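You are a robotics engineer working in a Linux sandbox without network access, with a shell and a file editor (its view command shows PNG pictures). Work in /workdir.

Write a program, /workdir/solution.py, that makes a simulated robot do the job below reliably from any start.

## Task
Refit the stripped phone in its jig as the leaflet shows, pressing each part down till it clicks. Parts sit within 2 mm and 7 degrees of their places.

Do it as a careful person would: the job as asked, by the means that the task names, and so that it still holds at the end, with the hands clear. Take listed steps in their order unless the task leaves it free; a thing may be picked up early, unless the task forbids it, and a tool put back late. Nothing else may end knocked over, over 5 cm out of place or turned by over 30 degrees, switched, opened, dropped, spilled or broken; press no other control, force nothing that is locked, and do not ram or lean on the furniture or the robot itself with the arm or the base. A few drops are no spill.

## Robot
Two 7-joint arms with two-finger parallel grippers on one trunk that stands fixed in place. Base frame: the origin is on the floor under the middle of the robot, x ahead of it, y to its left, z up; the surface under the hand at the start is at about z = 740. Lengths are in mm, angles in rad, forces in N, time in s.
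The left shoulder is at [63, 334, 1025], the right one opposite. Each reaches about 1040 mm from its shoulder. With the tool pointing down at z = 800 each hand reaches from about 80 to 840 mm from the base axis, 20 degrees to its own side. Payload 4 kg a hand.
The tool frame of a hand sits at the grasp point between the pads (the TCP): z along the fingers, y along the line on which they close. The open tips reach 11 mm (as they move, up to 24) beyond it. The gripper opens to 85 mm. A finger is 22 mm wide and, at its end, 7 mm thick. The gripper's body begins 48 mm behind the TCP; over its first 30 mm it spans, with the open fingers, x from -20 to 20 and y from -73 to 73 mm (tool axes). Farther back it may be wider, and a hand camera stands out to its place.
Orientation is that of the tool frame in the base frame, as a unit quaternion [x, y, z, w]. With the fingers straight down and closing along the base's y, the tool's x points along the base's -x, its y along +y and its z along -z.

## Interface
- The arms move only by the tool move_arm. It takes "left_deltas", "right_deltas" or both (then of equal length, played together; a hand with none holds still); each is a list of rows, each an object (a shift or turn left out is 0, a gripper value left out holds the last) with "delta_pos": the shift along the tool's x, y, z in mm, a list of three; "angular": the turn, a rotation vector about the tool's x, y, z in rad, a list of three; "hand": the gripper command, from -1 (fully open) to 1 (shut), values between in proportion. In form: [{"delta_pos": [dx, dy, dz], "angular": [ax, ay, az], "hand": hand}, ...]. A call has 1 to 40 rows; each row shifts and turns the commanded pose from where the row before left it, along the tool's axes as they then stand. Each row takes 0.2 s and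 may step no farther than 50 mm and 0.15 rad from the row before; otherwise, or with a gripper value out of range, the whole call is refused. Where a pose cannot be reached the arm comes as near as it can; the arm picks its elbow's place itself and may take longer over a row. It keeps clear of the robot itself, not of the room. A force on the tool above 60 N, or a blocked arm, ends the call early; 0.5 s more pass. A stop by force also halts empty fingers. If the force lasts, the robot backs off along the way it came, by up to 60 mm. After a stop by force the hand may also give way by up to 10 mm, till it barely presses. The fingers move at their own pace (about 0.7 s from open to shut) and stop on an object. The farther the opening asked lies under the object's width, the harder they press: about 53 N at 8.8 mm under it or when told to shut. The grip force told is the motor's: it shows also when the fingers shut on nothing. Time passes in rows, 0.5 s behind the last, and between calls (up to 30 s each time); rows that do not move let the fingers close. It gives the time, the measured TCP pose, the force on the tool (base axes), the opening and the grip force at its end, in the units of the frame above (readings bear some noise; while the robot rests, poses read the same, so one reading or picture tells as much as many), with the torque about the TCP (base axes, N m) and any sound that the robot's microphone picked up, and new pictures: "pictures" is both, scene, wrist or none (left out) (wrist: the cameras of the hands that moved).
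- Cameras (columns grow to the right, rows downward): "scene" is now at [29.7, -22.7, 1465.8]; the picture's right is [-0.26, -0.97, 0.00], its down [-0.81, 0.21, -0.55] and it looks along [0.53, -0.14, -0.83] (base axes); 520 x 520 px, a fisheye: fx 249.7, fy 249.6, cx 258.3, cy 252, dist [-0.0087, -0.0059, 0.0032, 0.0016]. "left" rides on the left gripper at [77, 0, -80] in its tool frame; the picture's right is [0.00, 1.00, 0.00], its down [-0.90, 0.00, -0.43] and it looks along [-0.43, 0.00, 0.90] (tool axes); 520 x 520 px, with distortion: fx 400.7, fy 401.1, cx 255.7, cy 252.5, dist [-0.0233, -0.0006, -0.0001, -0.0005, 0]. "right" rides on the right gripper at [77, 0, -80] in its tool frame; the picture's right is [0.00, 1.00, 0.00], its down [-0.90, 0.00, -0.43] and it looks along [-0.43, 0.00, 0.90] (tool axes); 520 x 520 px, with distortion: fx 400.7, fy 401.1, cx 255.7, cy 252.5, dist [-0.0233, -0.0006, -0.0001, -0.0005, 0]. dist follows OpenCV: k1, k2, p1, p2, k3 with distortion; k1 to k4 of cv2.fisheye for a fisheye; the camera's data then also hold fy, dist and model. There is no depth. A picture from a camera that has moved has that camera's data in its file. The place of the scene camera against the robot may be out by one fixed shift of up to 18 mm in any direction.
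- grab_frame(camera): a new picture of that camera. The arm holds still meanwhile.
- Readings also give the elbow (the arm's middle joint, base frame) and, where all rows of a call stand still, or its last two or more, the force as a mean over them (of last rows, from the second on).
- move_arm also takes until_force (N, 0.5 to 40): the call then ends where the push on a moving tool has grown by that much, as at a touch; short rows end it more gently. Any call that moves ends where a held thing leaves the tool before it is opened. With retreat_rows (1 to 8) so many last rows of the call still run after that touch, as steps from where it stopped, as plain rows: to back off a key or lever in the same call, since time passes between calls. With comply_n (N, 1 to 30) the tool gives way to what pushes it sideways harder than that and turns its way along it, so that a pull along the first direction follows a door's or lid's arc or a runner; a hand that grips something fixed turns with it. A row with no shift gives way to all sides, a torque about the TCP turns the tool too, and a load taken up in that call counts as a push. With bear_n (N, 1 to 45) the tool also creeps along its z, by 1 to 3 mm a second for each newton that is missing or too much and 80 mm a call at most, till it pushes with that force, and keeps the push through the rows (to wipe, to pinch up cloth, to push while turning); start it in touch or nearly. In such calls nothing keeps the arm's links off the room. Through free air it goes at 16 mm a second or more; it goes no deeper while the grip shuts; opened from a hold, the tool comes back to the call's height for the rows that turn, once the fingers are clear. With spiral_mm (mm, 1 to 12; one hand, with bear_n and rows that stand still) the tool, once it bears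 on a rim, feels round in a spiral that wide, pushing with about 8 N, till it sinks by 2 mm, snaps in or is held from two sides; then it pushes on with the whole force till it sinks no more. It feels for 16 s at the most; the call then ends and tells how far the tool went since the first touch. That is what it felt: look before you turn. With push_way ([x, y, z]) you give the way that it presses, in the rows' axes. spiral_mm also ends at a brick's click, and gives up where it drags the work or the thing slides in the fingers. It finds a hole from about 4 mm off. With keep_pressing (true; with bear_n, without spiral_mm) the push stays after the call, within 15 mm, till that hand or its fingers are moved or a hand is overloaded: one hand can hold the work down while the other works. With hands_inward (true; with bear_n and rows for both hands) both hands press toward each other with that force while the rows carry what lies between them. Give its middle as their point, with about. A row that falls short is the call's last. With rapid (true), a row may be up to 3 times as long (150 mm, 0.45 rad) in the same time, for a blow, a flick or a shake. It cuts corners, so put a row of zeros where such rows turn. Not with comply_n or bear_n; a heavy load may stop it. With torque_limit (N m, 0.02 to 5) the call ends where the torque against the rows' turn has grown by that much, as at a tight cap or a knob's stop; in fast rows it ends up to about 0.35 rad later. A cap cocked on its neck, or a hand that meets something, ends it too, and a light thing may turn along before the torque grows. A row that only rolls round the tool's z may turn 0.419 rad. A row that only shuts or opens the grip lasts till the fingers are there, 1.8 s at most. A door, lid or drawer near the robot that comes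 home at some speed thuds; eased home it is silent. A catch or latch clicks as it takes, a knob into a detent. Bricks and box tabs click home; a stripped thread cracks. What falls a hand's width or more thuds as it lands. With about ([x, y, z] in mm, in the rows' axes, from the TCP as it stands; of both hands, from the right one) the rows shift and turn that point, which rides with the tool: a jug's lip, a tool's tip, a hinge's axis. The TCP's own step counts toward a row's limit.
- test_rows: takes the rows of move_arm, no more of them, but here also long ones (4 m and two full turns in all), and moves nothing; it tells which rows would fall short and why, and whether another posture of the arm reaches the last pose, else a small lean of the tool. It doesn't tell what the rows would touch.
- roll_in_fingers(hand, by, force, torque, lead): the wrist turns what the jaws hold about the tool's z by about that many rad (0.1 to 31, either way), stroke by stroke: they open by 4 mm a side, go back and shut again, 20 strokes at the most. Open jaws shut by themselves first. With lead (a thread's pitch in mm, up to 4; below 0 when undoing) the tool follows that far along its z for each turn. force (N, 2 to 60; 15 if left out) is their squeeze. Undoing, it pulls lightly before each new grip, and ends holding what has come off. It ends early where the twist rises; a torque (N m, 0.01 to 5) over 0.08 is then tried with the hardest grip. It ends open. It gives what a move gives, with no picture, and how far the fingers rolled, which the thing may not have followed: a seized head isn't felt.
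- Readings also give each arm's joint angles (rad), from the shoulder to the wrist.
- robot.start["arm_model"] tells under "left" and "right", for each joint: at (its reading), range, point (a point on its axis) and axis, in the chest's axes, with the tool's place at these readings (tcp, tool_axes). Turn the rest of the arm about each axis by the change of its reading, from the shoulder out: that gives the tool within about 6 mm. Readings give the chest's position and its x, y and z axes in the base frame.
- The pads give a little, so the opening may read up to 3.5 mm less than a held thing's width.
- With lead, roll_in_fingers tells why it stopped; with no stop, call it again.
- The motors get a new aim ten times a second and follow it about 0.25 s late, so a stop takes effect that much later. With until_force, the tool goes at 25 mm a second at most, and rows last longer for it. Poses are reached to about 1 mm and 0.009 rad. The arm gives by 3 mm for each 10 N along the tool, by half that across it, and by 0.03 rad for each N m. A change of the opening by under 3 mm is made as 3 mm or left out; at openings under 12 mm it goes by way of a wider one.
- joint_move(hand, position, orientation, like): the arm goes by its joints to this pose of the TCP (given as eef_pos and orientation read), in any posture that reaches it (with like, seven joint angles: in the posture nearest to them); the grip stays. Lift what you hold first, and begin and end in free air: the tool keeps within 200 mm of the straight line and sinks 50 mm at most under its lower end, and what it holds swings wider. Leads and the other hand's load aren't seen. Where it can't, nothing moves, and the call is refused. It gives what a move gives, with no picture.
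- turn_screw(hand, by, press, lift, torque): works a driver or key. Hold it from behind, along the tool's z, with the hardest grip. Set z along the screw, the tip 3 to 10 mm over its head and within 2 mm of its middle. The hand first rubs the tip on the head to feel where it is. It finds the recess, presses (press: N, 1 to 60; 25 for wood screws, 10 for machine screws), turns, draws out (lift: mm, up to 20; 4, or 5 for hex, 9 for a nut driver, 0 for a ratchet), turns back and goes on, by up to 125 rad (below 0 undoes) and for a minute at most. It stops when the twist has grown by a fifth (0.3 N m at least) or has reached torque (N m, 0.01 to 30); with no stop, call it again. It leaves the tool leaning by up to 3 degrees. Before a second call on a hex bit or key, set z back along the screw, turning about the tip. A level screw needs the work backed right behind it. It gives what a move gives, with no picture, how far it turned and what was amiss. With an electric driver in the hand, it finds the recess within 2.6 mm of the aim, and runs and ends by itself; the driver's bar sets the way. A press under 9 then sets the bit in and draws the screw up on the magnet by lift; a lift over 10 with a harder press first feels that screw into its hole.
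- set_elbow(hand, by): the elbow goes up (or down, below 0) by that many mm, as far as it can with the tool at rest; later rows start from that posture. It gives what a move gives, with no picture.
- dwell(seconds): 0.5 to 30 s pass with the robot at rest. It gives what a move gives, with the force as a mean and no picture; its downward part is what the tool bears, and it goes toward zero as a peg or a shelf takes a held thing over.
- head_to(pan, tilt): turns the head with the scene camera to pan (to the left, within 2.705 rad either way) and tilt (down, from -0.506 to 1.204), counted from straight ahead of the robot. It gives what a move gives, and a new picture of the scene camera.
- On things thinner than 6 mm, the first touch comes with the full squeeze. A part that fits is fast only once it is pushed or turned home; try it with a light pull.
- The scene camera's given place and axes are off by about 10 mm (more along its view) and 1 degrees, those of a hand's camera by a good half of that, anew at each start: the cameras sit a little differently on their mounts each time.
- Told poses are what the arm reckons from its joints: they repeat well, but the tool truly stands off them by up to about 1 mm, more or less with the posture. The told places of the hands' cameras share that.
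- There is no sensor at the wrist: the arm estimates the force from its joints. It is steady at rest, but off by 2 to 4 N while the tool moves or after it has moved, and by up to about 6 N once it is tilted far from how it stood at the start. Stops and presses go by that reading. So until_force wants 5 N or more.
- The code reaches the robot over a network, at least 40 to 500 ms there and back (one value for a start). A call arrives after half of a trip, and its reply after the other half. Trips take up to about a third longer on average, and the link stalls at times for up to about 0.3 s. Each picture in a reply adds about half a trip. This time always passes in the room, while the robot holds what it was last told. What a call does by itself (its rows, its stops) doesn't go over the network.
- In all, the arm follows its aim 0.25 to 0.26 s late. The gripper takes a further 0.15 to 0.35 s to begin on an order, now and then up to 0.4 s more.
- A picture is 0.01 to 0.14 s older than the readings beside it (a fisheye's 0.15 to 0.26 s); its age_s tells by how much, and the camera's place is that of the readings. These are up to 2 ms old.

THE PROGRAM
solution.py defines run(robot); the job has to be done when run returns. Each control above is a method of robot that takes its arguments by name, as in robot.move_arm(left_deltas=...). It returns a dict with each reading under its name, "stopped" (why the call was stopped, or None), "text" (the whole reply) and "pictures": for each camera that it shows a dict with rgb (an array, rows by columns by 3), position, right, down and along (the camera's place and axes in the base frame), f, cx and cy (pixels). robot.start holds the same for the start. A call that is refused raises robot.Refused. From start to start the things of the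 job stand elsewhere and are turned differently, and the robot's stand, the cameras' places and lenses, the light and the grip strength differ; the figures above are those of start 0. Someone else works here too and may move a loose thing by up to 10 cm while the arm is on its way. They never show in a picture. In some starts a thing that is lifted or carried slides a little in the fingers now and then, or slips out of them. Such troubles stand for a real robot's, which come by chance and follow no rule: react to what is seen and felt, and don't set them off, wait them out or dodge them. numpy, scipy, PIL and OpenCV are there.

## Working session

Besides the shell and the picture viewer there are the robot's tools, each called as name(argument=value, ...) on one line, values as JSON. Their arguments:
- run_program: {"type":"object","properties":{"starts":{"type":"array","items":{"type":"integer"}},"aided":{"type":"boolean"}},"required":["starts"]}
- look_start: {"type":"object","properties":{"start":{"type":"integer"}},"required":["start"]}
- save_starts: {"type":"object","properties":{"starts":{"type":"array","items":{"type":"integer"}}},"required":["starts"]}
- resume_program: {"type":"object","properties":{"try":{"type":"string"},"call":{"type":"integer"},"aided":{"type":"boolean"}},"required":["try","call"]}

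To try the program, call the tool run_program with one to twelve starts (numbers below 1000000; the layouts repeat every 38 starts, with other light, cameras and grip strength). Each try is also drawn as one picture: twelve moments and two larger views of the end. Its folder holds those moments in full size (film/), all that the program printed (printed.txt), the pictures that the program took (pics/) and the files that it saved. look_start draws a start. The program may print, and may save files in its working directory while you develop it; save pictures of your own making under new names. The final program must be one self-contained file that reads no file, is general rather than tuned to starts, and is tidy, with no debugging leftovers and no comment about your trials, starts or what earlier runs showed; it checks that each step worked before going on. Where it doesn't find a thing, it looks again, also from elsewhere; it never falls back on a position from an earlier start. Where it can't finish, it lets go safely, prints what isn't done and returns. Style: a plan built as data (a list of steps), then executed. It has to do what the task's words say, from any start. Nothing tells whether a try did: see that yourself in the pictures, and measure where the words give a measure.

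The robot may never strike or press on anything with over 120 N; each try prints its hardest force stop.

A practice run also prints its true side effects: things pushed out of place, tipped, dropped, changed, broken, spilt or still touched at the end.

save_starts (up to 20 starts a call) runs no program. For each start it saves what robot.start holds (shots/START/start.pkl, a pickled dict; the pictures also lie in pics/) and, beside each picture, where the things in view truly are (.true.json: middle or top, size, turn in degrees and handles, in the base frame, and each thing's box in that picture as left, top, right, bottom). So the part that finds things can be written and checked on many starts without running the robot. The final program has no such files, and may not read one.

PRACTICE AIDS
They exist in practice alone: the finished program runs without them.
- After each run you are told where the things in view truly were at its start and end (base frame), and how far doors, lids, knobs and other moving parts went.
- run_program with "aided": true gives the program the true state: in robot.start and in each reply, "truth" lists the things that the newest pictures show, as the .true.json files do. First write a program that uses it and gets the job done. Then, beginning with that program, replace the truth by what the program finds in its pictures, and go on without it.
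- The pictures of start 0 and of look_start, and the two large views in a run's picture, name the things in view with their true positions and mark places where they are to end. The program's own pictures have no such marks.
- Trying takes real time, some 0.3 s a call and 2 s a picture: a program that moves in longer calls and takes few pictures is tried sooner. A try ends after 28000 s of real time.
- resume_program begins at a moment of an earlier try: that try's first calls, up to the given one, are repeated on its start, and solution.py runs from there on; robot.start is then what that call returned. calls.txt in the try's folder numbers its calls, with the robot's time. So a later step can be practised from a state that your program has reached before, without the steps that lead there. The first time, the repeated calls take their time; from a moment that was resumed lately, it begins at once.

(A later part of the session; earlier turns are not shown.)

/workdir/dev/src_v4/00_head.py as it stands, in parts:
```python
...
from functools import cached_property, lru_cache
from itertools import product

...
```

```bash
cd /workdir; sed -i 's/^from itertools import product/from itertools import pairwise, product/' dev/src/00_head.py; python3 --version; cat dev/src/20_picture.py dev/src/25_finding.py
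```

```text
Python 3.13.15
# ---------------------------------------------------------------- pictures

def sample(image, pixels):
    """The image's values at these pixels; 0 outside it."""
    spots = np.ascontiguousarray(pixels, np.float32).reshape(-1, 2)
    count = len(spots)
    spots = np.concatenate([spots, np.zeros((-count % 512, 2), np.float32)]).reshape(-1, 512, 2)
    values = cv2.remap(image, spots, None, cv2.INTER_LINEAR)
    return values.reshape(-1, *image.shape[2:])[:count].reshape(*pixels.shape[:-1], *image.shape[2:])


class Camera:
    """What is learnt about a hand camera: how it truly sits, how its told place is off, its colour cast."""

    def __init__(self):
        self.offset, self.drifts, self.gain = np.eye(4), [], np.ones(3, np.float32)

    @property
    def fingers(self):
        """The tool's pose in the camera's frame."""
        return inverse(CAMERA_MOUNT @ self.offset)


class Picture:
    def __init__(self, data, camera, opening):
        self.data, self.camera, self.opening = data, camera, opening
        left, _, right = np.linalg.svd(np.c_[data["right"], data["down"], data["along"]])
        self.told = pose(data["position"])
        self.told[:3, :3] = left @ right

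    @property
    @lru_cache(maxsize=6)
    def image(self):
        return cv2.GaussianBlur(self.data["rgb"].astype(np.float32), (0, 0), 0.6) * self.camera.gain

    @property
    def frame(self):
        return pose(-np.mean(self.camera.drifts[:12], 0)) @ self.told @ self.camera.offset

    def pixels(self, points):
        """Where points given in the camera's frame show."""
        depth = np.maximum(points[..., 2], 1.0)
        x, y = np.clip(points[..., 0] / depth, -2, 2), np.clip(points[..., 1] / depth, -2, 2)
        k1, k2, p1, p2, k3 = self.data["dist"]
        r = x * x + y * y
        bend = 1 + r * (k1 + r * (k2 + r * k3))
        return np.stack([self.data["f"] * (x * bend + 2 * p1 * x * y + p2 * (r + 2 * x * x)) + self.data["cx"],
                         self.data["fy"] * (y * bend + p1 * (r + 2 * y * y) + 2 * p2 * x * y) + self.data["cy"]], -1)

    def grain_at(self, seen):
        """How large a pixel is at a pose given in the camera's frame."""
        return norm(seen[:3, 3]) / self.data["f"]

    def within(self, pixels, border):
        return ((pixels > border) & (pixels < np.array(self.image.shape[1::-1]) - 1 - border)).all(-1)

    def hidden(self, points, things=()):
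        """Which points, given in the camera's frame, lie behind the gripper or one of the things (shape, pose)."""
        screens = [(gripper(round(self.opening, 1)), inverse(self.camera.fingers), 0.7)]
        screens += [(shape.solids, inverse(place) @ self.frame, 0.0) for shape, place in things]
        hidden = np.zeros(len(points), bool)
        for boxes, frame, margin in screens:
            local, bounds = carry(frame, points), Boxes([boxes.corners.min((0, 1)), boxes.corners.max((0, 1))])
            near = np.flatnonzero(bounds.hide(local, frame[:3, 3], margin))
            for first in range(0, len(near), 3000):
                batch = near[first:first + 3000]
                hidden[batch] |= boxes.hide(local[batch], frame[:3, 3], margin)
        return hidden


SHADES = (0.0, 0.2, 0.4, 0.6)     # how much darker things may look, on a log scale


def tones(rgb):
    """Brightness on a log scale, and a vector whose direction is the hue and whose length is the saturation."""
    red, green, blue = np.moveaxis(np.asarray(rgb, np.float32), -1, 0)
    light = (red + green + blue) / 3 + 10
    return np.stack([np.log(light), (red - green) / 2 ** 0.5 / light, (red + green - 2 * blue) / 6 ** 0.5 / light], -1)


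def agreement(values, colour, shade=0.0):
    """How well tones, taken in a shade that deep, agree with a colour: from 0 to 1."""
    rgb, lights, saturations = COLOURS[colour]
    hue = tones(rgb)[1:] / norm(tones(rgb)[1:])
    light, along, across = values[..., 0] + shade, values[..., 1:] @ hue, values[..., 1] * hue[1] - values[..., 2] * hue[0]
    usual = np.clip(along, *saturations)
    misses = ((light - np.clip(light, *np.log(np.add(lights, 10)).tolist())) / 0.13) ** 2
    misses += ((along - usual) ** 2 + across ** 2) / (0.03 + 0.1 * usual + 1.5 * np.exp(-light)) ** 2
    return 1 / (1 + misses / 8) ** 2


class Chart:
    """Pictures laid out on a plane, a cell to a pixel; each cell comes from the picture that sees it best."""

    def __init__(self, pictures, plane, size, cell, cover=()):
        self.plane, self.cell = plane, cell
        self.axes = [np.arange(-int(s / 2 / cell), int(s / 2 / cell) + 1) * cell for s in size]
        grid = np.stack(np.meshgrid(*self.axes, 0.0), -1).reshape(-1, 3)
        rgb, nearest = np.zeros((len(grid), 3), np.float32), np.full(len(grid), np.inf)
        for picture in pictures:
            points = carry(inverse(picture.frame) @ plane, grid)
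            pixels, distance = picture.pixels(points), norm(points)
            use = np.flatnonzero(picture.within(pixels, 1) & (distance < nearest))
            use = use[~picture.hidden(points[use], cover)]
            if len(use):
                blur = 0.4 * cell * picture.data["f"] / np.median(distance[use])
                rgb[use], nearest[use] = sample(cv2.GaussianBlur(picture.image, (0, 0), blur), pixels[use]), distance[use]
        self.rgb = rgb.reshape(len(self.axes[1]), -1, 3)
        self.seen = np.isfinite(nearest).reshape(self.rgb.shape[:2])
        self.tones, self.matches, self.grounds = tones(self.rgb), {}, {}
        self.shade = max(SHADES, key=lambda shade: sum(agreement(self.tones[::4, ::4], colour, shade).sum() for colour in GROUNDS))

    def match(self, colour):
        if colour not in self.matches:
            self.matches[colour] = self.seen * agreement(self.tones, colour, self.shade)
        return self.matches[colour]

    def ground(self, colour):
        """The match with a colour, where much of it lies around."""
        if colour not in self.grounds:
            around, seen = (cv2.blur(np.float32(layer), (int(60 / self.cell) | 1,) * 2) for layer in (self.match(colour), self.seen))
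            self.grounds[colour] = self.match(colour) * np.clip(around / (seen + 1e-3) / 0.15 - 0.7, 0, 1)
        return self.grounds[colour]

    @cached_property
    def grain(self):
        """How strongly, and which way, the colour changes at each cell."""
        light = np.log(self.rgb + 40)
        dx, dy = cv2.Sobel(light, -1, 1, 0) / 8, cv2.Sobel(light, -1, 0, 1) / 8
        xx, yy, xy = (cv2.GaussianBlur((a * b).sum(2), (0, 0), 0.6) for a, b in ((dx, dx), (dy, dy), (dx, dy)))
        scale = cv2.erode(self.seen.astype(np.uint8), np.ones((5, 5))) / (xx + yy + 0.05 ** 2)
        return [(xx - yy) * scale, 2 * xy * scale]

    def spot(self, shape, count=1, yaws=None):
        """The best places for a shape lying with its top in the plane, as (score, pose)."""
        if yaws is None:
            steps = max(6, round(norm(shape.size) * 1.2 / self.cell / shape.symmetry))
            yaws = np.arange(steps) * 2 * PI / shape.symmetry / steps
        ground = np.max([self.ground(colour) for colour in shape.grounds], 0)
        layers = np.dstack([self.match(colour) - ground for colour in shape.colours] + self.grain).astype(np.float32)
        half = len(shape.pattern(self.cell)) // 2
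        layers = np.pad(layers, ((half, half), (half, half), (0, 0)))
        best, turns, found = np.full(self.seen.shape, -9, np.float32), np.zeros(self.seen.shape), []
        for yaw in yaws:
            scores = cv2.matchTemplate(layers, shape.turned_pattern(self.cell, yaw), cv2.TM_CCORR)
            turns[scores > best], best = yaw, np.maximum(best, scores)
        for _ in range(count):
            row, column = np.unravel_index(best.argmax(), best.shape)
            place = flat(self.axes[0][column], self.axes[1][row], -shape.face, turns[row, column])
            found.append((float(best[row, column]), self.plane @ place))
            cv2.circle(best, (int(column), int(row)), int(0.6 * shape.size.max() / self.cell), -9.0, -1)
        return found


def find_edges(picture, shape, seen, reach, cover=()):
    """Look for the shape's visible edges within reach (pixels) of where the pose 'seen' puts them.

    Gives the edges' points, their normals in the picture, where along these they were found,
    their weights, their strengths (about 0 to 1), and whether they lie between two known colours."""
    points, along, weight, change = shape.edges
    eye = inverse(seen)[:3, 3]
    in_camera = carry(seen, points)
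    pixels = picture.pixels(in_camera)
    keep = picture.within(pixels, reach + 3) & ~shape.solids.hide(points, eye, -0.12)
    if not isinstance(shape, Fingers):
        keep &= ~picture.hidden(in_camera, [thing for thing in cover if thing[0] is not shape])
    points, weight, change, pixels = points[keep], weight[keep], change[keep], pixels[keep]
    way = picture.pixels(carry(seen, points + 0.5 * along[keep])) - pixels
    way /= norm(way)[:, None] + 1e-9
    normal = np.c_[way[:, 1], -way[:, 0]]
    if not len(points):
        return points, normal, weight, weight, weight, change.any(1)
    steps = np.arange(-reach - 1.5, reach + 1.6, 0.5)
    line = pixels[:, None] + steps[:, None] * normal[:, None]
    profile = sum(sample(picture.image, line + side * way[:, None]) for side in (-1, 0, 1)) / 3
    slope = profile[:, 4:] - profile[:, :-4]
    rise = np.where(change.any(1)[:, None], np.maximum((slope * change[:, None]).sum(2), 0), norm(slope))
    steps = steps[2:-2]
    peak = (rise[:, 1:-1] >= rise[:, :-2]) & (rise[:, 1:-1] > rise[:, 2:])
    merit = peak * np.sqrt(rise[:, 1:-1]) * np.exp(-0.5 * (steps[1:-1] / reach) ** 2)
    rows, best = np.arange(len(points)), merit.argmax(1) + 1
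    before, at, after = rise[rows, best - 1], rise[rows, best], rise[rows, best + 1]
    shift = steps[best] + 0.25 * np.clip((before - after) / np.minimum(before - 2 * at + after, -1e-6), -1, 1)
    strength = peak.any(1) * at ** 2 / (at ** 2 + 14.0 ** 2)
    return points, normal, (pixels * normal).sum(1) + shift, weight, strength, change.any(1)


def adjust(views, poses, spread, reaches=(4, 3, 2, 1.5), cover=()):
    """Fit unknowns, each within about its spread of 0, so that shapes lie on the edges in pictures.

    views lists (picture, shape); poses(values) gives each shape's pose in that picture's camera.
    Gives the values and, for each view, the share of the visible edges that is met."""
    spread = np.array(spread, float)
    values = np.zeros(len(spread))
    for reach in reaches:
        found = [find_edges(picture, shape, seen, reach, cover) for (picture, shape), seen in zip(views, poses(values))]

        def misses(trial):
            return np.concatenate([(picture.pixels(carry(seen, points)) * normal).sum(1) - target for
                                   (picture, _), seen, (points, normal, target, *_) in zip(views, poses(trial), found)])

        miss = misses(values)
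        slopes = np.stack([misses(values + 1e-4 * unit * spread) - miss for unit in np.eye(len(spread))], 1) / 1e-4
        trust = np.concatenate([weight * strength for *_, weight, strength, _ in found])
        change = np.zeros(len(spread))
        for _ in range(4):
            weighted = slopes.T * trust / (1 + ((miss + slopes @ change) / (0.3 * reach)) ** 2) ** 2
            change = -np.linalg.solve(weighted @ slopes + np.eye(len(spread)), weighted @ miss + values / spread)
        values = values + change * spread
    shares = []
    for (picture, _), seen, (points, normal, target, weight, strength, marked) in zip(views, poses(values), found):
        miss = (picture.pixels(carry(seen, points)) * normal).sum(1) - target
        met = weight * strength * np.exp(-0.5 * miss ** 2 / (0.6 ** 2 + (0.25 / picture.grain_at(seen)) ** 2))
        kinds = [marked, ~marked]
        shares.append(blend([met[kind].sum() / (weight[kind].sum() + 2) for kind in kinds], [weight[kind].sum() for kind in kinds]))
    return values, np.array(shares)
# ---------------------------------------------------------------- finding things

def balance(camera, pictures):
    """Set the camera's gains so that the mat, which fills most of these pictures, gets its own colour."""
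    rgb = np.concatenate([picture.data["rgb"][:320:4, ::4].reshape(-1, 3) for picture in pictures])
    red, green, blue = rgb.T + 15.0
    greenish = rgb[(red < 0.89 * green) & (blue < 1.05 * green) & (green > 55)]
    camera.gain = np.float32(COLOURS["mat"][0] / np.median(greenish if len(greenish) else rgb, 0))


def find_fingers(camera, pictures):
    """Place the camera roughly by the fingers, which alone stay dark in all these pictures.

    Gives the picture of the brightest values and the fingers' outline."""
    hand = Picture({**pictures[0].data, "rgb": np.max([p.data["rgb"] for p in pictures], 0)}, camera, pictures[0].opening)
    outline, nominal = Fingers(hand.opening), inverse(CAMERA_MOUNT)
    points = carry(nominal, outline.edges[0][::2])
    way = hand.pixels(carry(nominal, (outline.edges[0] + outline.edges[1])[::2])) - hand.pixels(points)
    outward = 3 * np.c_[way[:, 1], -way[:, 0]] / norm(way)[:, None]
    shifts = np.mgrid[-15:15.1, -15:15.1, -24:24.1:2].reshape(3, -1).T
    pixels, light = hand.pixels(points + shifts[:, None]), np.minimum(hand.image.mean(2), 110)
    contrast = np.sqrt(np.maximum(sample(light, pixels + outward) - sample(light, pixels - outward), 0))
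    camera.offset = pose(-shifts[(contrast * hand.within(pixels, 4)).sum(1).argmax()])
    return hand, outline


def calibrate(hand, pictures, phone, leeway):
    """Learn how a camera sits: its place from the fingers, its turn from close pictures of the phone.

    The phone's height is known to within the leeway.  Gives its pose and the smallest share of edges that is met."""
    camera = pictures[0].camera
    fingers = camera.fingers
    phone = Chart(pictures, phone, (220, 140), 1.0).spot(PHONE, yaws=np.arange(-10, 11) * 0.01)[0][1]

    def poses(values):
        camera.offset = inverse(fingers @ nudge(values) @ CAMERA_MOUNT)
        return [camera.fingers] + [inverse(picture.frame) @ phone @ nudge(values[6:]) for picture in pictures]

    values, shares = adjust([hand] + [(picture, PHONE) for picture in pictures], poses,
                            [2, 2, 2, .01, .01, .01, 2, 2, leeway, .002, .002, .02], (8, 6, 4, 3, 2, 1.5, 1.5))
    poses(values)
    return phone @ nudge(values[6:]), shares.min()


Find = namedtuple("Find", "score place")
NOTHING = Find(0.0, None)
SURE = 0.45     # a find with this score is taken to be the thing


def best_of(finds):
    return max(finds, key=lambda find: find.score, default=NOTHING)


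def distinct(finds):
    """The finds without those that lie where an earlier one does."""
    kept = []
    for find in finds:
        kept += [find] * all(norm((find.place - other.place)[:2, 3]) > 15 for other in kept)
    return kept


def blend(shares, weights):
    """A mean that any poor share pulls down."""
    return math.exp(np.average(np.log(np.add(shares, 0.03)), weights=np.add(weights, 1e-9))) - 0.03


def likeness(picture, shape, place, cover):
    """How well the colours of the shape's top agree with the picture, and what share of the top shows."""
    points, colours, room = shape.paint
    seen = inverse(picture.frame) @ place
    pixels = picture.pixels(carry(seen, points))
    shown = picture.within(pixels, 2) & ~shape.solids.hide(points, inverse(seen)[:3, 3], -0.1)
    shown &= ~picture.hidden(carry(seen, points), [thing for thing in cover if thing[0] is not shape])
    values = tones(sample(picture.image, pixels))
    sharp = shown * np.minimum(1, room / (3 * picture.grain_at(seen))) ** 2
    areas = {colour: sharp * (colours == colour) + 1e-9 for colour in shape.colours}
    scores = [blend([min(1, np.average(agreement(values, colour, shade), weights=area) / 0.8) for colour, area in areas.items()],
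                    [area.sum() ** 0.5 for area in areas.values()]) for shade in SHADES]
    return max(scores) * shown.any(), shown.mean()


def fit_shape(pictures, shape, start, spread, cover, reaches=(7, 5, 3.5, 2.5, 2)):
    """Fit a shape to pictures from a rough pose, and score the fit from 0 to 1."""
    frames = [inverse(picture.frame) for picture in pictures]
    values, shares = adjust([(picture, shape) for picture in pictures],
                            lambda values: [frame @ start @ nudge(values) for frame in frames], spread, reaches, cover)
    place = start @ nudge(values)
    colour, shown = np.array([likeness(picture, shape, place, cover) for picture in pictures]).T
    edges = (shares * shown).sum() / (shown.sum() + 1e-9)
    return Find(edges * colour.max() ** 0.5 * min(1.0, shown.max() + 0.3), place)


def measure(pictures, shape, guess, cover, doubt):
    """Find a part near a guess in close pictures, however it lies; doubt(pose) is taken off the score of a pose."""
    middle, spreads = carry(guess, (0, 0, shape.height / 2)), {False: [2, 2, 4, 1e-4, 1e-4, 0.1], True: [2, 2, 4, 0.15, 0.15, 0.1]}

    def starts(model, leans, rises, reach):
        spots = []
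        for lean, rise, picture in product(leans, rises, pictures):
            plane = pose(middle + rise * UP, (*lean, 0)) @ pose(UP * (model.face - model.height / 2))
            spots += Chart([picture], plane, [shape.size.max() + 2 * reach] * 2, max(0.7, shape.size.max() / 25)).spot(model)
        return [place for _, place in sorted(spots, key=lambda spot: -spot[0])[:max(3, len(spots) // 4)]]

    def fit(model, places, askew, own=np.eye(4)):
        finds = [fit_shape(pictures, model, place, spreads[askew], cover) for place in places]
        return best_of(Find(score - doubt(place @ own), place @ own) for score, place in finds)

    level = [flat(*(middle - UP * shape.height / 2), yaw_of(guess))]
    best = fit(shape, level + starts(shape, [(0, 0)], (-5, 0, 5), 25), False)
    if best.score > 0.4:
        middle, level = carry(best.place, (0, 0, shape.height / 2)), [best.place]
    leans = [tilt * np.array([math.cos(way), math.sin(way)]) for tilt in (0.35, 0.75) for way in np.arange(8) * PI / 4]
    best = best_of([best, fit(shape, level + [guess] + starts(shape, leans, (0,), 14), True)])
    finds = [(fit(model, starts(model, [(0, 0)], (0,), 14), False, own), model, own)
             for model, own in shape.tumbled[:1 if best.score > 0.5 else None]]
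    find, model, own = max(finds, key=lambda entry: entry[0].score)
    if best.score < 0.5 or find.score > best.score - 0.1:
        best = best_of([best, find, fit(model, [find.place @ inverse(own)] + starts(model, leans[:8], (0,), 10), True, own)])
    return best
```

```bash
cd /workdir; cat dev/src/27_bench.py dev/src/30_arm.py
```

```text
# ---------------------------------------------------------------- the table and what lies on it

class Relief:
    """The heights of things on the table, each grown by a millimetre."""
    CELL, CORNER, CELLS = 0.5, np.array([200.0, -600.0]), (1900, 2400)

    def __init__(self, things, table):
        self.table, self.heights = table, np.full(self.CELLS, table, np.float32)
        boxes = [box for shape, place in things
                 for box in carry(place, (shape.solids.diced if abs(place[2, 2]) < 0.998 else shape.solids).vertices)]
        for box in sorted(boxes, key=lambda box: box[:, 2].max()):
            outline = cv2.convexHull(np.ascontiguousarray(self.cells(box)[:, ::-1]))
            cv2.fillConvexPoly(self.heights, outline, float(box[:, 2].max()))
        self.heights = cv2.dilate(self.heights, cv2.getStructuringElement(cv2.MORPH_ELLIPSE, (5, 5)))

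    def cells(self, points):
        return np.clip((points[..., :2] - self.CORNER) / self.CELL + 0.5, 0, np.subtract(self.CELLS, 1)).astype(np.int32)

    def lift(self, points):
        """How far the points have to rise to be clear of everything."""
        cells = self.cells(points)
        return float((self.heights[cells[..., 0], cells[..., 1]] - points[..., 2]).max())

    def free_spots(self, radius):
        """Places in front of the robot with bare mat for that radius around them."""
        room = cv2.distanceTransform((self.heights <= self.table + 0.5).astype(np.uint8), cv2.DIST_L2, 3) * self.CELL
        spots = np.mgrid[400:721:10.0, -400:401:10.0].reshape(2, -1).T
        return spots[room[tuple(self.cells(spots).T)] > radius]


class Bench:
    """What is known of the things on the table."""

    def __init__(self, phone):
        self.phone, self.table = phone, phone[2, 3] - 20
        self.room, self.stands, self.loose, self.leads, self.fitted = None, {}, {}, {}, []
        self.missed = {step.shape: [] for step in PLAN}     # where a close look did not show the part

    def seat(self, step):
        return self.phone @ pose(step.seat)

    @property
    def cover(self):
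        """The things that may hide a part, as (shape, pose)."""
        leaflet = [(shape, place) for shape, place in self.stands.items() if shape is LEAFLET]
        return leaflet + list(self.loose.items()) + [(step.shape, self.seat(step)) for step in self.fitted]

    @property
    def supports(self):
        return [(JIG, self.phone)] + list(self.stands.items())

    def relief(self, without=()):
        parts = [(shape, place) for shape, place in self.cover if shape not in (LEAFLET, *without)]
        return Relief(self.supports + parts, self.table)

    def others(self, shape):
        return [thing for thing in self.cover if thing[0] is not shape]

    def underlay(self, shape, place, things, shifts=((0, 0),)):
        """Points of a part, shifted each way, and the height of the table or of the things at each."""
        points = np.concatenate([carry(place, shape.solids.skin(4)) + (x, y, 0) for x, y in shifts])
        heights = np.full(len(points), self.table)
        for other, frame in things:
            if other is not LEAFLET and norm((frame - place)[:2, 3]) < 200:
                heights = np.maximum(heights, frame[2, 3] + other.top(carry(inverse(frame), points)[:, :2])[1])
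        return points, heights

    def gap(self, shape, place):
        """How far a part stands over the surface that it seems to lie on."""
        points, heights = self.underlay(shape, place, self.supports + [(step.shape, self.seat(step)) for step in self.fitted])
        return min(np.unique(points[:, 2].min() - heights), key=abs)

    def doubt(self, shape, place):
        """How much speaks against a part lying so: it may be sunk in, float, be overturned or lean on nothing."""
        slant = np.sort(abs(place[2, :3]))[1] > 1e-3
        if slant and norm(place[2, :2] * shape.size) < 2.5:
            return 1.0
        if any(step.shape is shape and (abs((self.seat(step) - place)[:3, 3]) < 4).all() for step in PLAN):
            return 0.12 * (tilt_of(place) > 0.01)
        things = self.supports + self.others(shape)
        core = carry(place, shape.paint[0] * (1, 1, 0) + UP * shape.height * (0.35 if tilt_of(place) > 2 else 0.65))
        sunk = np.any([other.solids.hold(carry(inverse(frame), core)) for other, frame in things], 0)
        points, heights = self.underlay(shape, place, things, product((-2, 2), repeat=2))
        if (sunk | ~self.room.hold(core)).mean() > 0.4 or (points[:, 2] - heights).min() > 6:
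            return 1.0
        return 0.12 * (tilt_of(place) > 1.2) + 0.22 * (self.gap(shape, place) > 3) + slant * (0.03 if np.ptp(heights) > 1 else 0.12)

    def chart_stands(self, pictures):
        """Find the mat's extent, the leaflet and the two boards."""
        chart = Chart(pictures, flat(680, 0, self.table + 2), (720, 1200), 3.0)
        mat = (chart.match("mat") > 0.5) & chart.seen
        x, y = (axis[mat.sum(index) > 0.25 * mat.sum(index).max()] for index, axis in enumerate(chart.axes))
        self.room = Boxes([(680 + x.min(), y.min(), self.table), (1200, y.max(), 1000)])
        self.stands = {}
        score, foot = chart.spot(LEAFLET_FOOT, yaws=np.arange(-0.6, 0.6, 0.012) - PI / 2)[0]
        if score > 1.1:
            self.stands[LEAFLET] = flat(*foot[:2, 3], self.table, yaw_of(foot))
        for board in (GREY_BOARD, BEIGE_BOARD):
            score, place = chart.spot(board)[0]
            if score > 1.1:
                starts = [flat(*place[:2, 3], self.table, yaw_of(place) + turn) for turn in (0, PI)]
                finds = [fit_shape(pictures, board, start, [3, 3, 0.01, 1e-5, 1e-5, 0.05], self.cover) for start in starts]
                self.stands[board] = max(finds, key=lambda find: find.score + chart.spot(board, 1, [yaw_of(find.place)])[0][0]).place

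    def chart_parts(self, pictures, shapes, screens=()):
        """List the likely places of these parts: first as lying flat, then those that are left as lying anyhow."""
        self.loose = {shape: place for shape, place in self.loose.items() if shape not in shapes}
        for anyhow in (False, True):
            sought = [shape for shape in SEARCH_ORDER if shape in shapes and shape not in self.loose]
            for shape, spots in self.spots(pictures, sought, screens).items():
                finds = self.sift(shape, spots, pictures if anyhow else [], [*self.cover, *screens])
                finds = distinct(sorted(finds, key=lambda find: -find.score))
                self.leads[shape] = [find for find, least in zip(finds, (0.2, 0.3, 0.35)) if find.score > least]
                if anyhow or best_of(finds).score > SURE:
                    self.next_lead(shape)

    def spots(self, pictures, shapes, screens):
        """For each part, the places (score, pose, picture) that look most like it, but for those behind screens."""
        spots = {shape: [] for shape in shapes}
        for picture in pictures if shapes else []:
            frame, level = picture.frame, self.table + 10
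            middle = frame[:3, 3] + frame[:3, 2] * (level - frame[2, 3]) / frame[2, 2]
            fine, coarse = (Chart([picture], flat(middle[0] + 20, middle[1], level), (380, 360), cell, [*self.cover, *screens])
                            for cell in (1.25, 2.5))
            for shape in shapes:
                spots[shape] += [(*spot, picture) for spot in (coarse if shape.size.max() > 25 else fine).spot(shape, 6)]
        return spots

    def sift(self, shape, spots, pictures, cover):
        """Fit the part to the best spots; while no fit is sure, measure it there and at the pedestals in the pictures."""
        def doubt(place):
            return self.doubt(shape, place) + sum(0.2 * (norm((place - empty)[:2, 3]) < 12) for empty in self.missed[shape])

        finds = []
        for _, place, picture in sorted(spots, key=lambda spot: -spot[0]):
            if len(finds) < 50 and likeness(picture, shape, place, cover)[1] > 0.35:
                ray = place[:3, 3] - picture.frame[:3, 3]
                place = pose(-ray * (place[2, 3] - self.underlay(shape, place, self.supports)[1].max()) / ray[2]) @ place
                score, place = fit_shape([picture], shape, place, [2, 2, 0.01, 1e-5, 1e-5, 0.1], cover, (4, 3, 2, 1.5))
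                finds += [Find(score - doubt(place), place)] if doubt(place) < 1 else []
        props = [Find(0, frame @ flat(*piece.outline.mean(0), piece.high - 3))
                 for board, frame in self.stands.items() if board is not LEAFLET for piece in board.pieces[1:]]
        for _, place in distinct(finds)[:8] + props:
            if best_of(finds).score < SURE:
                views = sorted(pictures, key=lambda picture: norm((picture.frame - place)[:3, 3]))
                views = [picture for picture in views if likeness(picture, shape, place, cover)[1] > 0.35][:2]
                finds += [measure(views, shape, place, cover, doubt)] if views else []
        return finds

    def next_lead(self, shape):
        """Take the part to lie at the best place not yet looked at, if there is one."""
        self.loose.pop(shape, None)
        if self.leads[shape]:
            score, self.loose[shape] = self.leads[shape].pop(0)
            if score > SURE:
                self.leads[shape] = []

    def miss(self, shape):
        """Note that a part is not where it was taken to lie."""
        self.missed[shape].append(self.loose[shape])
        self.next_lead(shape)

    def release(self, shape, place):
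        """Note a part as let go at this pose, from where it tips flat and sinks onto what is under it."""
        tip = wrap(tilt_of(place), PI)
        if 0.1 < abs(tip) < 1.35:
            foot = min(carry(place, shape.solids.vertices).reshape(-1, 3), key=lambda corner: corner[2])
            axis = np.cross(place[:3, 2], UP)
            place = pose(foot, axis / norm(axis) * tip) @ pose(-foot) @ place
        points, heights = self.underlay(shape, place, self.supports + self.others(shape))
        self.loose[shape] = raised(place, -max(0, (points[:, 2] - heights).min() - 2))

    def misfit(self, step, place):
        """How far a corner of a part, lying so, is off its seat along or across the phone."""
        offset = inverse(self.seat(step)) @ place
        corners = np.c_[[step.shape.low, step.shape.high, *step.shape.high * [(1, -1), (-1, 1)]], np.zeros(4)]
        return abs(carry(flat(*offset[:3, 3], wrap(yaw_of(offset), 2 * PI / step.shape.symmetry)), corners) - corners)[:, :2].max()

    def track_phone(self, picture, cover):
        """The phone's pose, by its own edges and those of the fitted parts: it has some play in its jig."""
        things = [(PHONE, np.eye(4))] + [(step.shape, pose(step.seat)) for step in self.fitted]
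        start = flat(*self.phone[:2, 3], self.table + 20, yaw_of(self.phone))
        frame = inverse(picture.frame) @ start
        values, shares = adjust([(picture, shape) for shape, _ in things],
                                lambda values: [frame @ nudge(values) @ seat for _, seat in things],
                                [1.5, 1.5, 0.3, 1e-6, 1e-6, 0.015], (6, 4, 3, 2, 1.5), cover)
        return start @ nudge(values) if shares.max() > 0.3 else self.phone

    def track_boards(self, pictures, near):
        """Follow the board near a place in close pictures: the boards are light and may have been shifted."""
        for board, place in self.stands.items():
            if board is not LEAFLET and norm((place - near)[:2, 3]) < 150:
                shifts = [flat(x, y, 0) for x, y in product((0, -9, 9), repeat=2)]
                finds = [fit_shape(pictures, board, place @ shift, [3, 3, 0.01, 1e-5, 1e-5, 0.03], self.cover, (14, 9, 6, 4, 2.5, 2))
                         for shift in shifts]
                score, found = max(finds, key=lambda find: find.score - 0.005 * norm((find.place - place)[:2, 3]))
                if score > 0.25:
                    self.stands[board] = found

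    def over_phone(self, place):
        return (abs(carry(inverse(self.phone), place[:3, 3])[:2]) < (80, 40)).all()

    def observe(self, shape, pictures):
        """Measure a loose part and its neighbours in close pictures; gives whether the part is there."""
        guess = self.loose[shape]
        if self.over_phone(guess):
            self.phone = self.track_phone(pictures[-1], self.cover)
            for picture in pictures[:-1]:
                picture.told = self.phone @ inverse(self.track_phone(picture, self.cover)) @ picture.told
        else:
            self.track_boards(pictures, guess)
        score, place = measure(pictures, shape, guess, self.others(shape), lambda place: self.doubt(shape, place))
        if score < 0.35:
            return False
        gap = self.gap(shape, place)
        if abs(gap) < 2.7 and not self.over_phone(place):
            ray = place[:3, 3] - np.mean([picture.frame[:3, 3] for picture in pictures], 0)
            place = pose(-0.8 * gap * ray / ray[2]) @ place
        self.loose[shape], self.leads[shape], self.missed[shape] = place, [], []
        for other, where in list(self.loose.items()):
            if other is not shape and norm((where - place)[:2, 3]) < other.size.max() / 2 + 50:
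                score, where = fit_shape(pictures, other, where, [2, 2, 0.3, 1e-3, 1e-3, 0.05], self.cover)
                if score > 0.4:
                    self.loose[other] = where
        return True

    def observe_held(self, shape, held, picture):
        """Measure how a part sits in the fingers, and the phone under it; gives a find of the part's pose in the tool."""
        tool = picture.frame @ picture.camera.fingers
        expected, size = tool @ held, shape.size.max() + 24
        chart = Chart([picture], expected @ pose(shape.face * UP), (size, size), max(0.5, size / 100))
        spots = [spot for _, spot in chart.spot(shape, 2, np.arange(-1, 2) * 0.04)]
        finds = [fit_shape([picture], shape, start, [1, 1, 0.03, 0.01, 0.01, 0.05], self.cover) for start in [expected] + spots]
        score, place = max(finds, key=lambda find: find.score - 0.03 * norm((find.place - expected)[:3, 3]))
        place = place if score > 0.22 else expected
        self.phone = self.track_phone(picture, self.cover + [(shape, place)])
        return Find(score, inverse(tool) @ place)
# ---------------------------------------------------------------- the arms

UPPER_ARM, FOREARM, WRIST = 421.0, 314.0, (0, 0, -310)
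STIFFNESS = (3.0, 3.0, 1.3)     # the force for each mm by which the aim lies beyond a tool that bears on something


class Trouble(Exception):
    """A step that did not go as it should."""


def pointing(yaw, lean=(0, 0), at=(0, 0, 0)):
    """The tool with its fingers down, turned about the vertical and then leant about a level axis."""
    return pose(at, (*lean, 0)) @ flat(0, 0, 0, yaw) @ np.diag([-1.0, 1.0, -1.0, 1.0])


def bearing(tool):
    """The yaw and the lean that 'pointing' needs to give this tool."""
    slant = max(math.hypot(*tool[:2, 2]), 1e-9)
    lean = np.array([tool[1, 2], -tool[0, 2]]) * math.atan2(slant, -tool[2, 2]) / slant
    return math.atan2(tool[1, 0] + tool[0, 1], tool[0, 0] - tool[1, 1]) + PI, lean


class Arm:
    def __init__(self, robot, side, sounds):
        self.robot, self.side, self.sign = robot, side, 1 if side == "right" else -1
        self.shoulder = np.add(robot.start["chest position"], (60, -330 * self.sign, 0))
        self.camera, self.sounds = Camera(), sounds
        self.read(robot.start)
        self.aim = self.tool

    def read(self, reply):
        self.tool = pose(reply[self.side + "_eef_pos"], Rotation.from_quat(reply[self.side + "_orientation"]).as_rotvec())
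        self.opening, self.squeeze = reply[self.side + "_opening"], reply[self.side + "_grip_force"]
        self.joints, self.force = reply[self.side + "_joint angles"], np.array(reply[self.side + "_contact_force"])
        self.listen(reply)

    def listen(self, reply):
        for line in reply["text"].splitlines():
            if line.startswith("heard:"):
                self.sounds += [sound for sound in line[6:].replace(",", " ").split() if sound in ("snap", "pop")]

    def wrist(self, tool):
        """How far the wrist stands from the shoulder, in which direction, and how far it has to roll."""
        offset = carry(tool, WRIST) - self.shoulder
        azimuth = math.atan2(offset[1], offset[0])
        return norm(offset), azimuth, wrap(bearing(tool)[0] - azimuth - PI)

    def reaches(self, tool):
        """Whether the arm gets to a pose with its elbow up and its wrist well bent."""
        distance, azimuth, roll = self.wrist(tool)
        if not (250 < distance < 728 and abs(roll) < 2.75):
            return False
        rise = math.asin((carry(tool, WRIST)[2] - self.shoulder[2]) / distance)
        forearm = rise - math.acos((FOREARM ** 2 + distance ** 2 - UPPER_ARM ** 2) / (2 * FOREARM * distance))
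        fingers = math.atan2(tool[2, 2], tool[0, 2] * math.cos(azimuth) + tool[1, 2] * math.sin(azimuth))
        return 0.25 < forearm - fingers < 1.9

    @property
    def strayed(self):
        """Whether the elbow has crept sideways, as it does in the course of many moves."""
        return not 0.05 < self.joints[2] + 0.2 * self.sign * self.wrist(self.tool)[2] < 0.9

    def path(self, start, goal, step=45.0):
        """Poses on the straight way between two poses; the wrist rolls within its range."""
        ends = [np.r_[tool[:3, 3], sum(self.wrist(tool)[1:]) + PI, bearing(tool)[1]] for tool in (start, goal)]
        change = ends[1] - ends[0]
        count = max(1, math.ceil(norm(change[:3]) / step), math.ceil(norm(change[3:]) / 0.13))
        return [pointing(p[3], p[4:], p[:3]) for p in np.linspace(*ends, count + 1)[1:]]

    def rows(self, goals, step):
        """The rows that take the aim through the poses in turn."""
        rows = []
        for goal in goals:
            for waypoint in self.path(self.aim, goal, step):
                change, self.aim = inverse(self.aim) @ waypoint, waypoint
                rows.append({"delta_pos": change[:3, 3].tolist(), "angular": turn_of(change).tolist()})
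        return rows

    def play(self, rows, **guard):
        """Run the rows; gives why they ended early, if they did."""
        for first in range(0, len(rows), 40):
            reply = self.robot.move_arm(**{self.side + "_deltas": rows[first:first + 40]}, **guard)
            self.read(reply)
            if reply["stopped"] or "out of reach" in reply["text"]:
                self.aim = self.tool
                return reply["stopped"] or "out of reach"
        return None

    def move(self, goal, step=45.0):
        """Go to a pose through free air."""
        stop = self.play(self.rows([goal], step) + [{}] * 2)
        if stop:
            raise Trouble(f"the {self.side} arm: {stop}")
        miss = inverse(self.aim) @ self.tool
        self.aim = self.aim @ pose(0.4 * miss[:3, 3], 0.4 * turn_of(miss))

    def settle(self, goal, within=(0.5, 0.5, 1.5)):
        """Go to a pose, and anew from a little higher while the arm comes to rest too far from it."""
        for attempt in range(4):
            if attempt or norm((self.aim - goal)[:3, 3]) < 3:
                self.move(raised(goal, 4))
            self.move(goal, step=15)
            if (abs(self.tool - goal)[:3, 3] < within).all():
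                break

    def feel(self, force, *goals, step=1.6):
        """Go slowly through the poses till the push has grown by the force; gives whether it did."""
        return bool(self.play(self.rows(goals, step), until_force=force))

    def bear(self, force):
        """Push straight down with about this force; the aim also yields sideways, as a slanting push jams a part."""
        shift = (self.force - force * UP) / STIFFNESS
        inward = (self.shoulder - self.aim[:3, 3]) * (1, 1, 0)
        self.play(self.rows([pose(shift - 0.15 * shift[2] * inward / norm(inward)) @ self.aim], 4) + [{}] * 3)

    def grip(self, opening):
        self.play([{"hand": float(np.clip(1 - opening / 42.5, -1, 1))}])
        self.play([{}] * 2)

    @property
    def rest(self):
        return pointing(PI, at=self.shoulder + (340, 0, -55))

    def swing(self, goal):
        """Go to a pose high over the table by the joints, which puts the elbow up and a little inward."""
        self.read(self.robot.joint_move(
            hand=self.side, position=goal[:3, 3].tolist(), orientation=Rotation.from_matrix(goal[:3, :3]).as_quat().tolist(),
            like=[0.4, 0.3, 0.4, 1.9, 0, 0.8, 0]))
        self.aim = goal

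    def look(self):
        reply = self.robot.grab_frame(camera=self.side)
        self.listen(reply)
        data = reply["pictures"][self.side]
        self.camera.drifts.append(data["position"] - carry(self.tool, CAMERA_MOUNT[:3, 3]))
        return Picture(data, self.camera, self.opening)


def viewing(eye, forward=0.0):
    """The tool pose that has its camera at the eye, looking down and by an angle forward."""
    return pose(eye, (0, -forward, 0)) @ flat(0, 0, 0, PI / 2) @ np.diag([-1.0, 1.0, -1.0, 1.0]) @ inverse(CAMERA_MOUNT)
```

```bash
cd /workdir; cat dev/src/40_moves.py
```

```text
# ---------------------------------------------------------------- choosing moves

# A move begins with the tool at a pose and the fingers at an opening.  Its kind is "seat" or "aside" (take the part,
# which then is 'held' so in the tool, and put it in its pocket or, at that 'pitch', on the mat), "drag" or "push"
# (slide it by the 'shift' with shut fingers on it or behind it), "press" or "look".
Move = namedtuple("Move", "cost kind step arm tool opening grip held pitch shift", defaults=[None] * 4)

PITCHES = (0, 0.1, 0.2, 0.35, 0.5, 0.65, 0.8, -0.1, -0.2, -0.35, -0.5, -0.65)     # above 0 the camera swings up
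STEEP_PITCHES = (1.0, 1.25, -0.8, -1.05)     # only for laying a part down so that it turns over
COMPASS = np.arange(24) * PI / 12


@lru_cache(maxsize=None)
def pitched(yaw, pitch):
    return pointing(yaw) @ pose(turn=(0, pitch, 0))


def finger_ends(opening, pitch, inset):
    """Takes a frame at the fingers' ends, near their lower corner if they are pitched, to the tool's."""
    return pose(((11 - inset) * np.clip(pitch / 0.2, -1, 1), 0, -tip_depth(opening)))


def grasps(step, place, relief, pitches, bold):
    """All ways (cost, tool, opening, grip, held) to take a part with the hand clear; bold ones get little of the part."""
    for turn, grip in product(range(step.shape.symmetry), step.grips):
        part = place @ flat(0, 0, 0, turn * 2 * PI / step.shape.symmetry)
        frame = part @ flat(grip.middle, 0, (grip.low + grip.high) / 2, grip.turn)
        spread = np.mgrid[-0.475:0.5:0.05, -0.5:0.6, -0.475:0.5:0.05].transpose(2, 1, 3, 0).reshape(2, -1, 3)
        faces = carry(frame, spread * (grip.length, grip.width, grip.high - grip.low))
        slope, yaw = math.asin(np.clip(frame[2, 1], -1, 1)), math.atan2(frame[1, 1], frame[0, 1]) - PI / 2
        if abs(slope) > 0.6:
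            continue
        depth = tip_depth(grip.width)
        tips = [[(x, y * grip.width, depth) for x in (-11, 11)] for y in (-0.5, 0.5)]
        enough = min(30.0, grip.length * (grip.high - grip.low - 2.1))
        plays, margin, least = ((6, 3), 0.2, 2.0) if bold else ((9, 5), 0.6, min(8.0, 0.6 * enough))
        rolls = (0, slope / 2, slope) if abs(slope) > 0.07 else (0, 0.07, -0.07) if grip.width < 13 and len(pitches) > 1 else (0,)
        for roll, flip, pitch, slide in product(rolls, (0, PI), pitches, (0, -3, 3, -6, 6, -10, 10, -14, 14)):
            level = flat(*frame[:3, 3], yaw)
            tool = level @ pose((slide, 0, 0), (roll, 0, 0)) @ pitched(flip, pitch) @ finger_ends(grip.width, pitch, 4)
            tool = raised(tool, (np.sort(faces[..., 2].min(1)) + margin - np.sort(carry(tool, tips)[..., 2].min(1))).min())
            squared = level @ pose(turn=(roll - slope, 0, 0)) @ inverse(level) @ part
            for play in plays:
                clear = raised(tool, max(0, relief.lift(carry(tool, hand_skin(grip.width, play))) + margin))
                x, _, z = carry(inverse(clear), faces).T
                area = ((abs(x) < 10) & (z < depth - 1.3)).mean(0).min() * grip.length * (grip.high - grip.low)
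                if area > least:
                    cost = 3 * abs(pitch) + 6 * abs(roll - slope) + 0.08 * abs(slide) + 0.15 * (9 - play)
                    cost += 0.6 * (grip.width < 8) + 1.5 * (grip.length < 5) + 3 * max(0, 1 - area / enough)
                    yield cost + bold * (3 + 6 / area), clear, grip.width + play, grip, inverse(clear) @ squared


@lru_cache(maxsize=None)
def hand_bottom(opening, pitch):
    """The height of the hand's lowest point, counted from the TCP."""
    return carry(pitched(0, pitch), hand_skin(opening, 0))[:, 2].min()


def laying(shape, grip, held, overturned):
    """The pitch at which to lay a held part down so that it comes to lie flat or, if overturned, at least on its side.

    Gives what speaks against it, and the pitch."""
    falls_back = PI / 2 + math.atan2(shape.height, shape.size[int(grip.turn != 0)]) - 0.2
    options = []
    for pitch in PITCHES + STEEP_PITCHES:
        place = pitched(0, pitch) @ held
        heights, tilt = carry(place, shape.solids.vertices)[..., 2], tilt_of(place)
        cost = 2 * abs(tilt - 1.2) + 14 * (tilt > falls_back) if overturned else 6 * tilt + 0.1 * np.ptp(heights)
        options.append((cost + abs(pitch) + 0.25 * max(0, heights.min() - hand_bottom(grip.width, pitch)), pitch))
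    return min(options)


def effort(arm, tool):
    """The cost of getting the arm to a pose: infinite out of reach."""
    if not (arm.reaches(tool) and arm.reaches(raised(tool, 35))):
        return math.inf
    distance, _, roll = arm.wrist(tool)
    return max(0, distance - 660) / 80 + 3 * max(0, abs(roll) - 2.1) ** 2 + max(0, 330 - distance) / 80


def detour(arm, tool):
    """A small cost that keeps the choice with the arm and the posture of the last look."""
    return 0.4 * (norm(arm.aim[:3, 3] - tool[:3, 3]) > 150) + 0.4 * min(1, 3 * norm(turn_of(inverse(arm.aim) @ tool)))


def taking_moves(bench, arms, step, place, relief, pitches=PITCHES, bold=False):
    """The possible moves that take a part from that place to its seat or, dearer, lay it down nearer and flatter."""
    for cost, tool, opening, grip, held in grasps(step, place, relief, pitches, bold):
        costs = {arm: cost + effort(arm, tool) for arm in arms}
        if min(costs.values()) == math.inf:
            continue
        at_seat = raised(bench.seat(step), PROUD) @ inverse(held)
        drop = relief.lift(carry(at_seat, hand_skin(grip.width, 4))) + 0.3
        swing = abs(wrap(yaw_of(tool @ held) - yaw_of(bench.phone)))
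        righting, pitch = laying(step.shape, grip, held, tilt_of(place) > 2.2)
        for arm, cost in costs.items():
            move = Move(cost + detour(arm, tool), "aside", step, arm, tool, opening, grip, held, pitch)
            yield move._replace(cost=move.cost + 4 + righting)
            if tilt_of(place) < 0.07 and drop < step.drop and grip.length > 5 and not bold:
                yield move._replace(kind="seat", cost=move.cost + effort(arm, at_seat) + 0.5 * max(drop, 0) + 0.3 * swing)


def free_ways(bench, shape, place):
    """Level directions, each with how far a part can go in it before it meets anything new."""
    things, body = bench.supports + bench.others(shape), carry(place, shape.solids.skin(3))
    body[:, 2] = np.maximum(body[:, 2] + 0.5, body[:, 2].min() + 1.5)
    for angle in COMPASS:
        way, met = np.array([math.cos(angle), math.sin(angle), 0]), math.inf
        for length in range(0, 170, 5):
            before, met = met, sum(other.solids.hold(carry(inverse(frame), body + length * way)).sum() for other, frame in things)
            if met > before:
                break
        yield way, length - 5


def slides(bench, arms, step, place, ends):
    """The possible moves that shift a part to one of the ends (cost, shift), with shut fingers on it or behind it."""
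    shape, skin = step.shape, hand_skin(0, 0)
    own, relief = Relief([(shape, place)], -math.inf), bench.relief(without=[shape])
    floor = carry(place, shape.solids.vertices)[..., 2].min()
    level = floor + 1.4 * bench.over_phone(place)     # the phone's floor has low ribs
    top = carry(place, (step.grips[0].middle, 0, shape.height * (tilt_of(place) < 1.2)))

    def track(tool, shift):
        """How far the hand has to rise to be clear of other things all along the shift."""
        return max(relief.lift(carry(pose(share * shift) @ tool, skin)) for share in np.linspace(0, 1, int(norm(shift) / 8) + 2))

    for yaw, pitch in product(COMPASS, PITCHES[:7]) if ends else []:
        ends_at = pitched(yaw, pitch) @ finger_ends(0, 4 * pitch, 0)
        on_top = raised(pose(top) @ ends_at, own.lift(carry(pose(top) @ ends_at, skin)))
        for cost, shift in ends if any(arm.reaches(on_top) for arm in arms) else []:
            way, heading, ways = shift / norm(shift), math.atan2(shift[1], shift[0]), []
            if floor < bench.table + 1 and track(on_top, shift) < -2.5:
                ways.append((0.5 + (abs(math.sin(tilt_of(place))) > 0.07), "drag", on_top, shift))
            for side in (0, -4, 4) if abs(wrap(yaw - heading, PI / 2)) < 0.1 else []:
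                behind = (pose(carry(flat(*top[:2], level + 1, heading), (-back, side, 0))) @ ends_at for back in range(8, 150, 2))
                tool = pose(-2 * way) @ next((tool for tool in behind if own.lift(carry(tool, skin)) < 0), on_top)
                rise = max(0, track(tool, shift + 4 * way) + 1)
                bite = max(own.lift(carry(pose(length * way + rise * UP) @ tool, skin)) for length in (6, 12))
                if bite > 1.8 and relief.lift(carry(tool, skin)) < rise and (rise < 1 or norm(shift) < 35):
                    ways.append((0.05 * abs(side) + 2 / bite, "push", raised(tool, rise), shift + 4 * way))
            for (extra, kind, tool, stroke), arm in product(ways, arms):
                reach = max(effort(arm, tool), effort(arm, pose(stroke) @ tool))
                yield Move(cost + extra + reach + detour(arm, tool) + pitch, kind, step, arm, tool, 35, shift=stroke)


def sliding_moves(bench, arms, step, limit):
    """The possible moves, cheaper than the limit, that slide a part into the open, where it is easy to take."""
    shape, relief = step.shape, bench.relief(without=[step.shape])
    place = lying = raised(bench.loose[shape], -bench.gap(shape, bench.loose[shape]))
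    floor, things, ends = carry(place, shape.solids.vertices)[..., 2].min(), bench.supports + bench.others(shape), []
    if 0.07 < tilt_of(place) < 1.2:
        lying = flat(*place[:2, 3], floor, yaw_of(place))
    ideal = cost_of(taking_moves(bench, arms, step, pose((*(STAGE - place[:2, 3]), 0)) @ lying, Relief([], floor), (0,)))
    for way, free in free_ways(bench, shape, place) if ideal + 3 < limit else []:
        for length in (length for length in (15, 30, 50, 75, 100, 130, 160) if length <= free):
            end = pose(length * way) @ lying
            if abs(bench.underlay(shape, end, things, product((-4, 4), repeat=2))[1] - floor).max() < 1:
                cost = cost_of(taking_moves(bench, arms, step, end, relief, (0,)))
                if cost + 3 < limit:
                    ends.append((2.5 + cost + length / 80, length * way))
                if cost < ideal + 0.5:
                    break
    return slides(bench, arms, step, place, sorted(ends, key=lambda end: end[0])[:12])


def nudging_moves(bench, arms, step, cost):
    """The possible moves that shift a part a little, best downhill and into the open, so that it comes to lie otherwise."""
    place = bench.loose[step.shape]
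    downhill = max((side * axis for side in (-1, 1) for axis in place[:3, :3].T), key=lambda axis: axis[2])
    return slides(bench, arms, step, place, [(cost + 1 - downhill @ way - min(free, 30) / 60, 10 * way)
                                             for way, free in free_ways(bench, step.shape, place) if free >= 5])


def clearing_moves(bench, arms, step, tried):
    """The possible moves that lay a part's neighbour aside; dear ones unless the part can then be taken."""
    place = bench.loose[step.shape]
    for other in PLAN:
        where = bench.loose.get(other.shape)
        room = math.inf if other is step or where is None else norm((where - place)[:2, 3]) - other.shape.size.max() / 2
        if room < 50:
            then = cost_of(taking_moves(bench, arms, step, place, bench.relief(without=[step.shape, other.shape])), tried)
            extra = then - 1.5 if then < math.inf or room > 30 else 5 + room / 10
            for move in taking_moves(bench, arms, other, where, bench.relief(without=[other.shape])):
                if move.kind == "aside":
                    yield move._replace(cost=move.cost + extra)


def pressing_moves(bench, arms, step, press):
    """The possible ways to put the fingers' ends on a part that lies at its seat, and on nothing beside it."""
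    spot = bench.seat(step) @ flat(press.x, press.y, step.shape.height, step.grips[0].turn)
    relief, skin = bench.relief(without=[step.shape]), hand_skin(press.opening, 0)
    for arm, flip, pitch, slide in product(arms, (0, PI), PITCHES, (0, -3.5, 3.5)):
        tool = spot @ pose((slide, 0, 0)) @ pitched(flip, pitch) @ finger_ends(press.opening, 4 * pitch, 0)
        cost = effort(arm, tool) + detour(arm, tool) + 8 * abs(pitch) + abs(slide) * (0.3 if pitch else 0.03)
        yield Move(cost + 3 * max(0, relief.lift(carry(tool, skin))), "press", step, arm, raised(tool, PROUD), step.grips[0].width + 9)


def looking_moves(bench, arms, step):
    """The possible poses from which to look at a part for which there is no other move yet."""
    place, relief = bench.loose[step.shape], bench.relief()
    for arm, yaw, pitch, up in product(arms, COMPASS[::2], PITCHES[:7], (30, 60)):
        tool = pose(place[:3, 3] + up * UP) @ pitched(yaw, pitch) @ finger_ends(45, 0, 0)
        if relief.lift(carry(tool, hand_skin(45, 0))) < -3:
            yield Move(effort(arm, tool) + detour(arm, tool) + pitch + up / 100, "look", step, arm, tool, 45)


def akin(one, other):
    """Whether two moves do the same sort of thing to the same part at about the same place."""
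    same = one.step is other.step and (one.kind == other.kind or bool(one.grip and other.grip))
    return same and norm((one.tool - other.tool)[:3, 3]) < 30


def alike(one, other):
    """Whether two moves put the same arm to the same part in about the same posture."""
    change = inverse(one.tool) @ other.tool
    return one.step is other.step and one.arm is other.arm and norm(change[:3, 3]) < 25 and norm(turn_of(change)) < 0.3


def cheapest(moves, tried=()):
    """The best of the moves; those akin to one that has been tried count as dearer, the more so in its posture."""
    best = None
    for move in sorted((move for move in moves if move.cost < math.inf), key=lambda move: move.cost):
        if best is None or move.cost < best.cost:
            cost = move.cost + sum(1.5 + alike(move, old) for old in tried if akin(move, old))
            best = move._replace(cost=cost) if best is None or cost < best.cost else best
    return best


def cost_of(moves, tried=()):
    best = cheapest(moves, tried)
    return best.cost if best else math.inf
```

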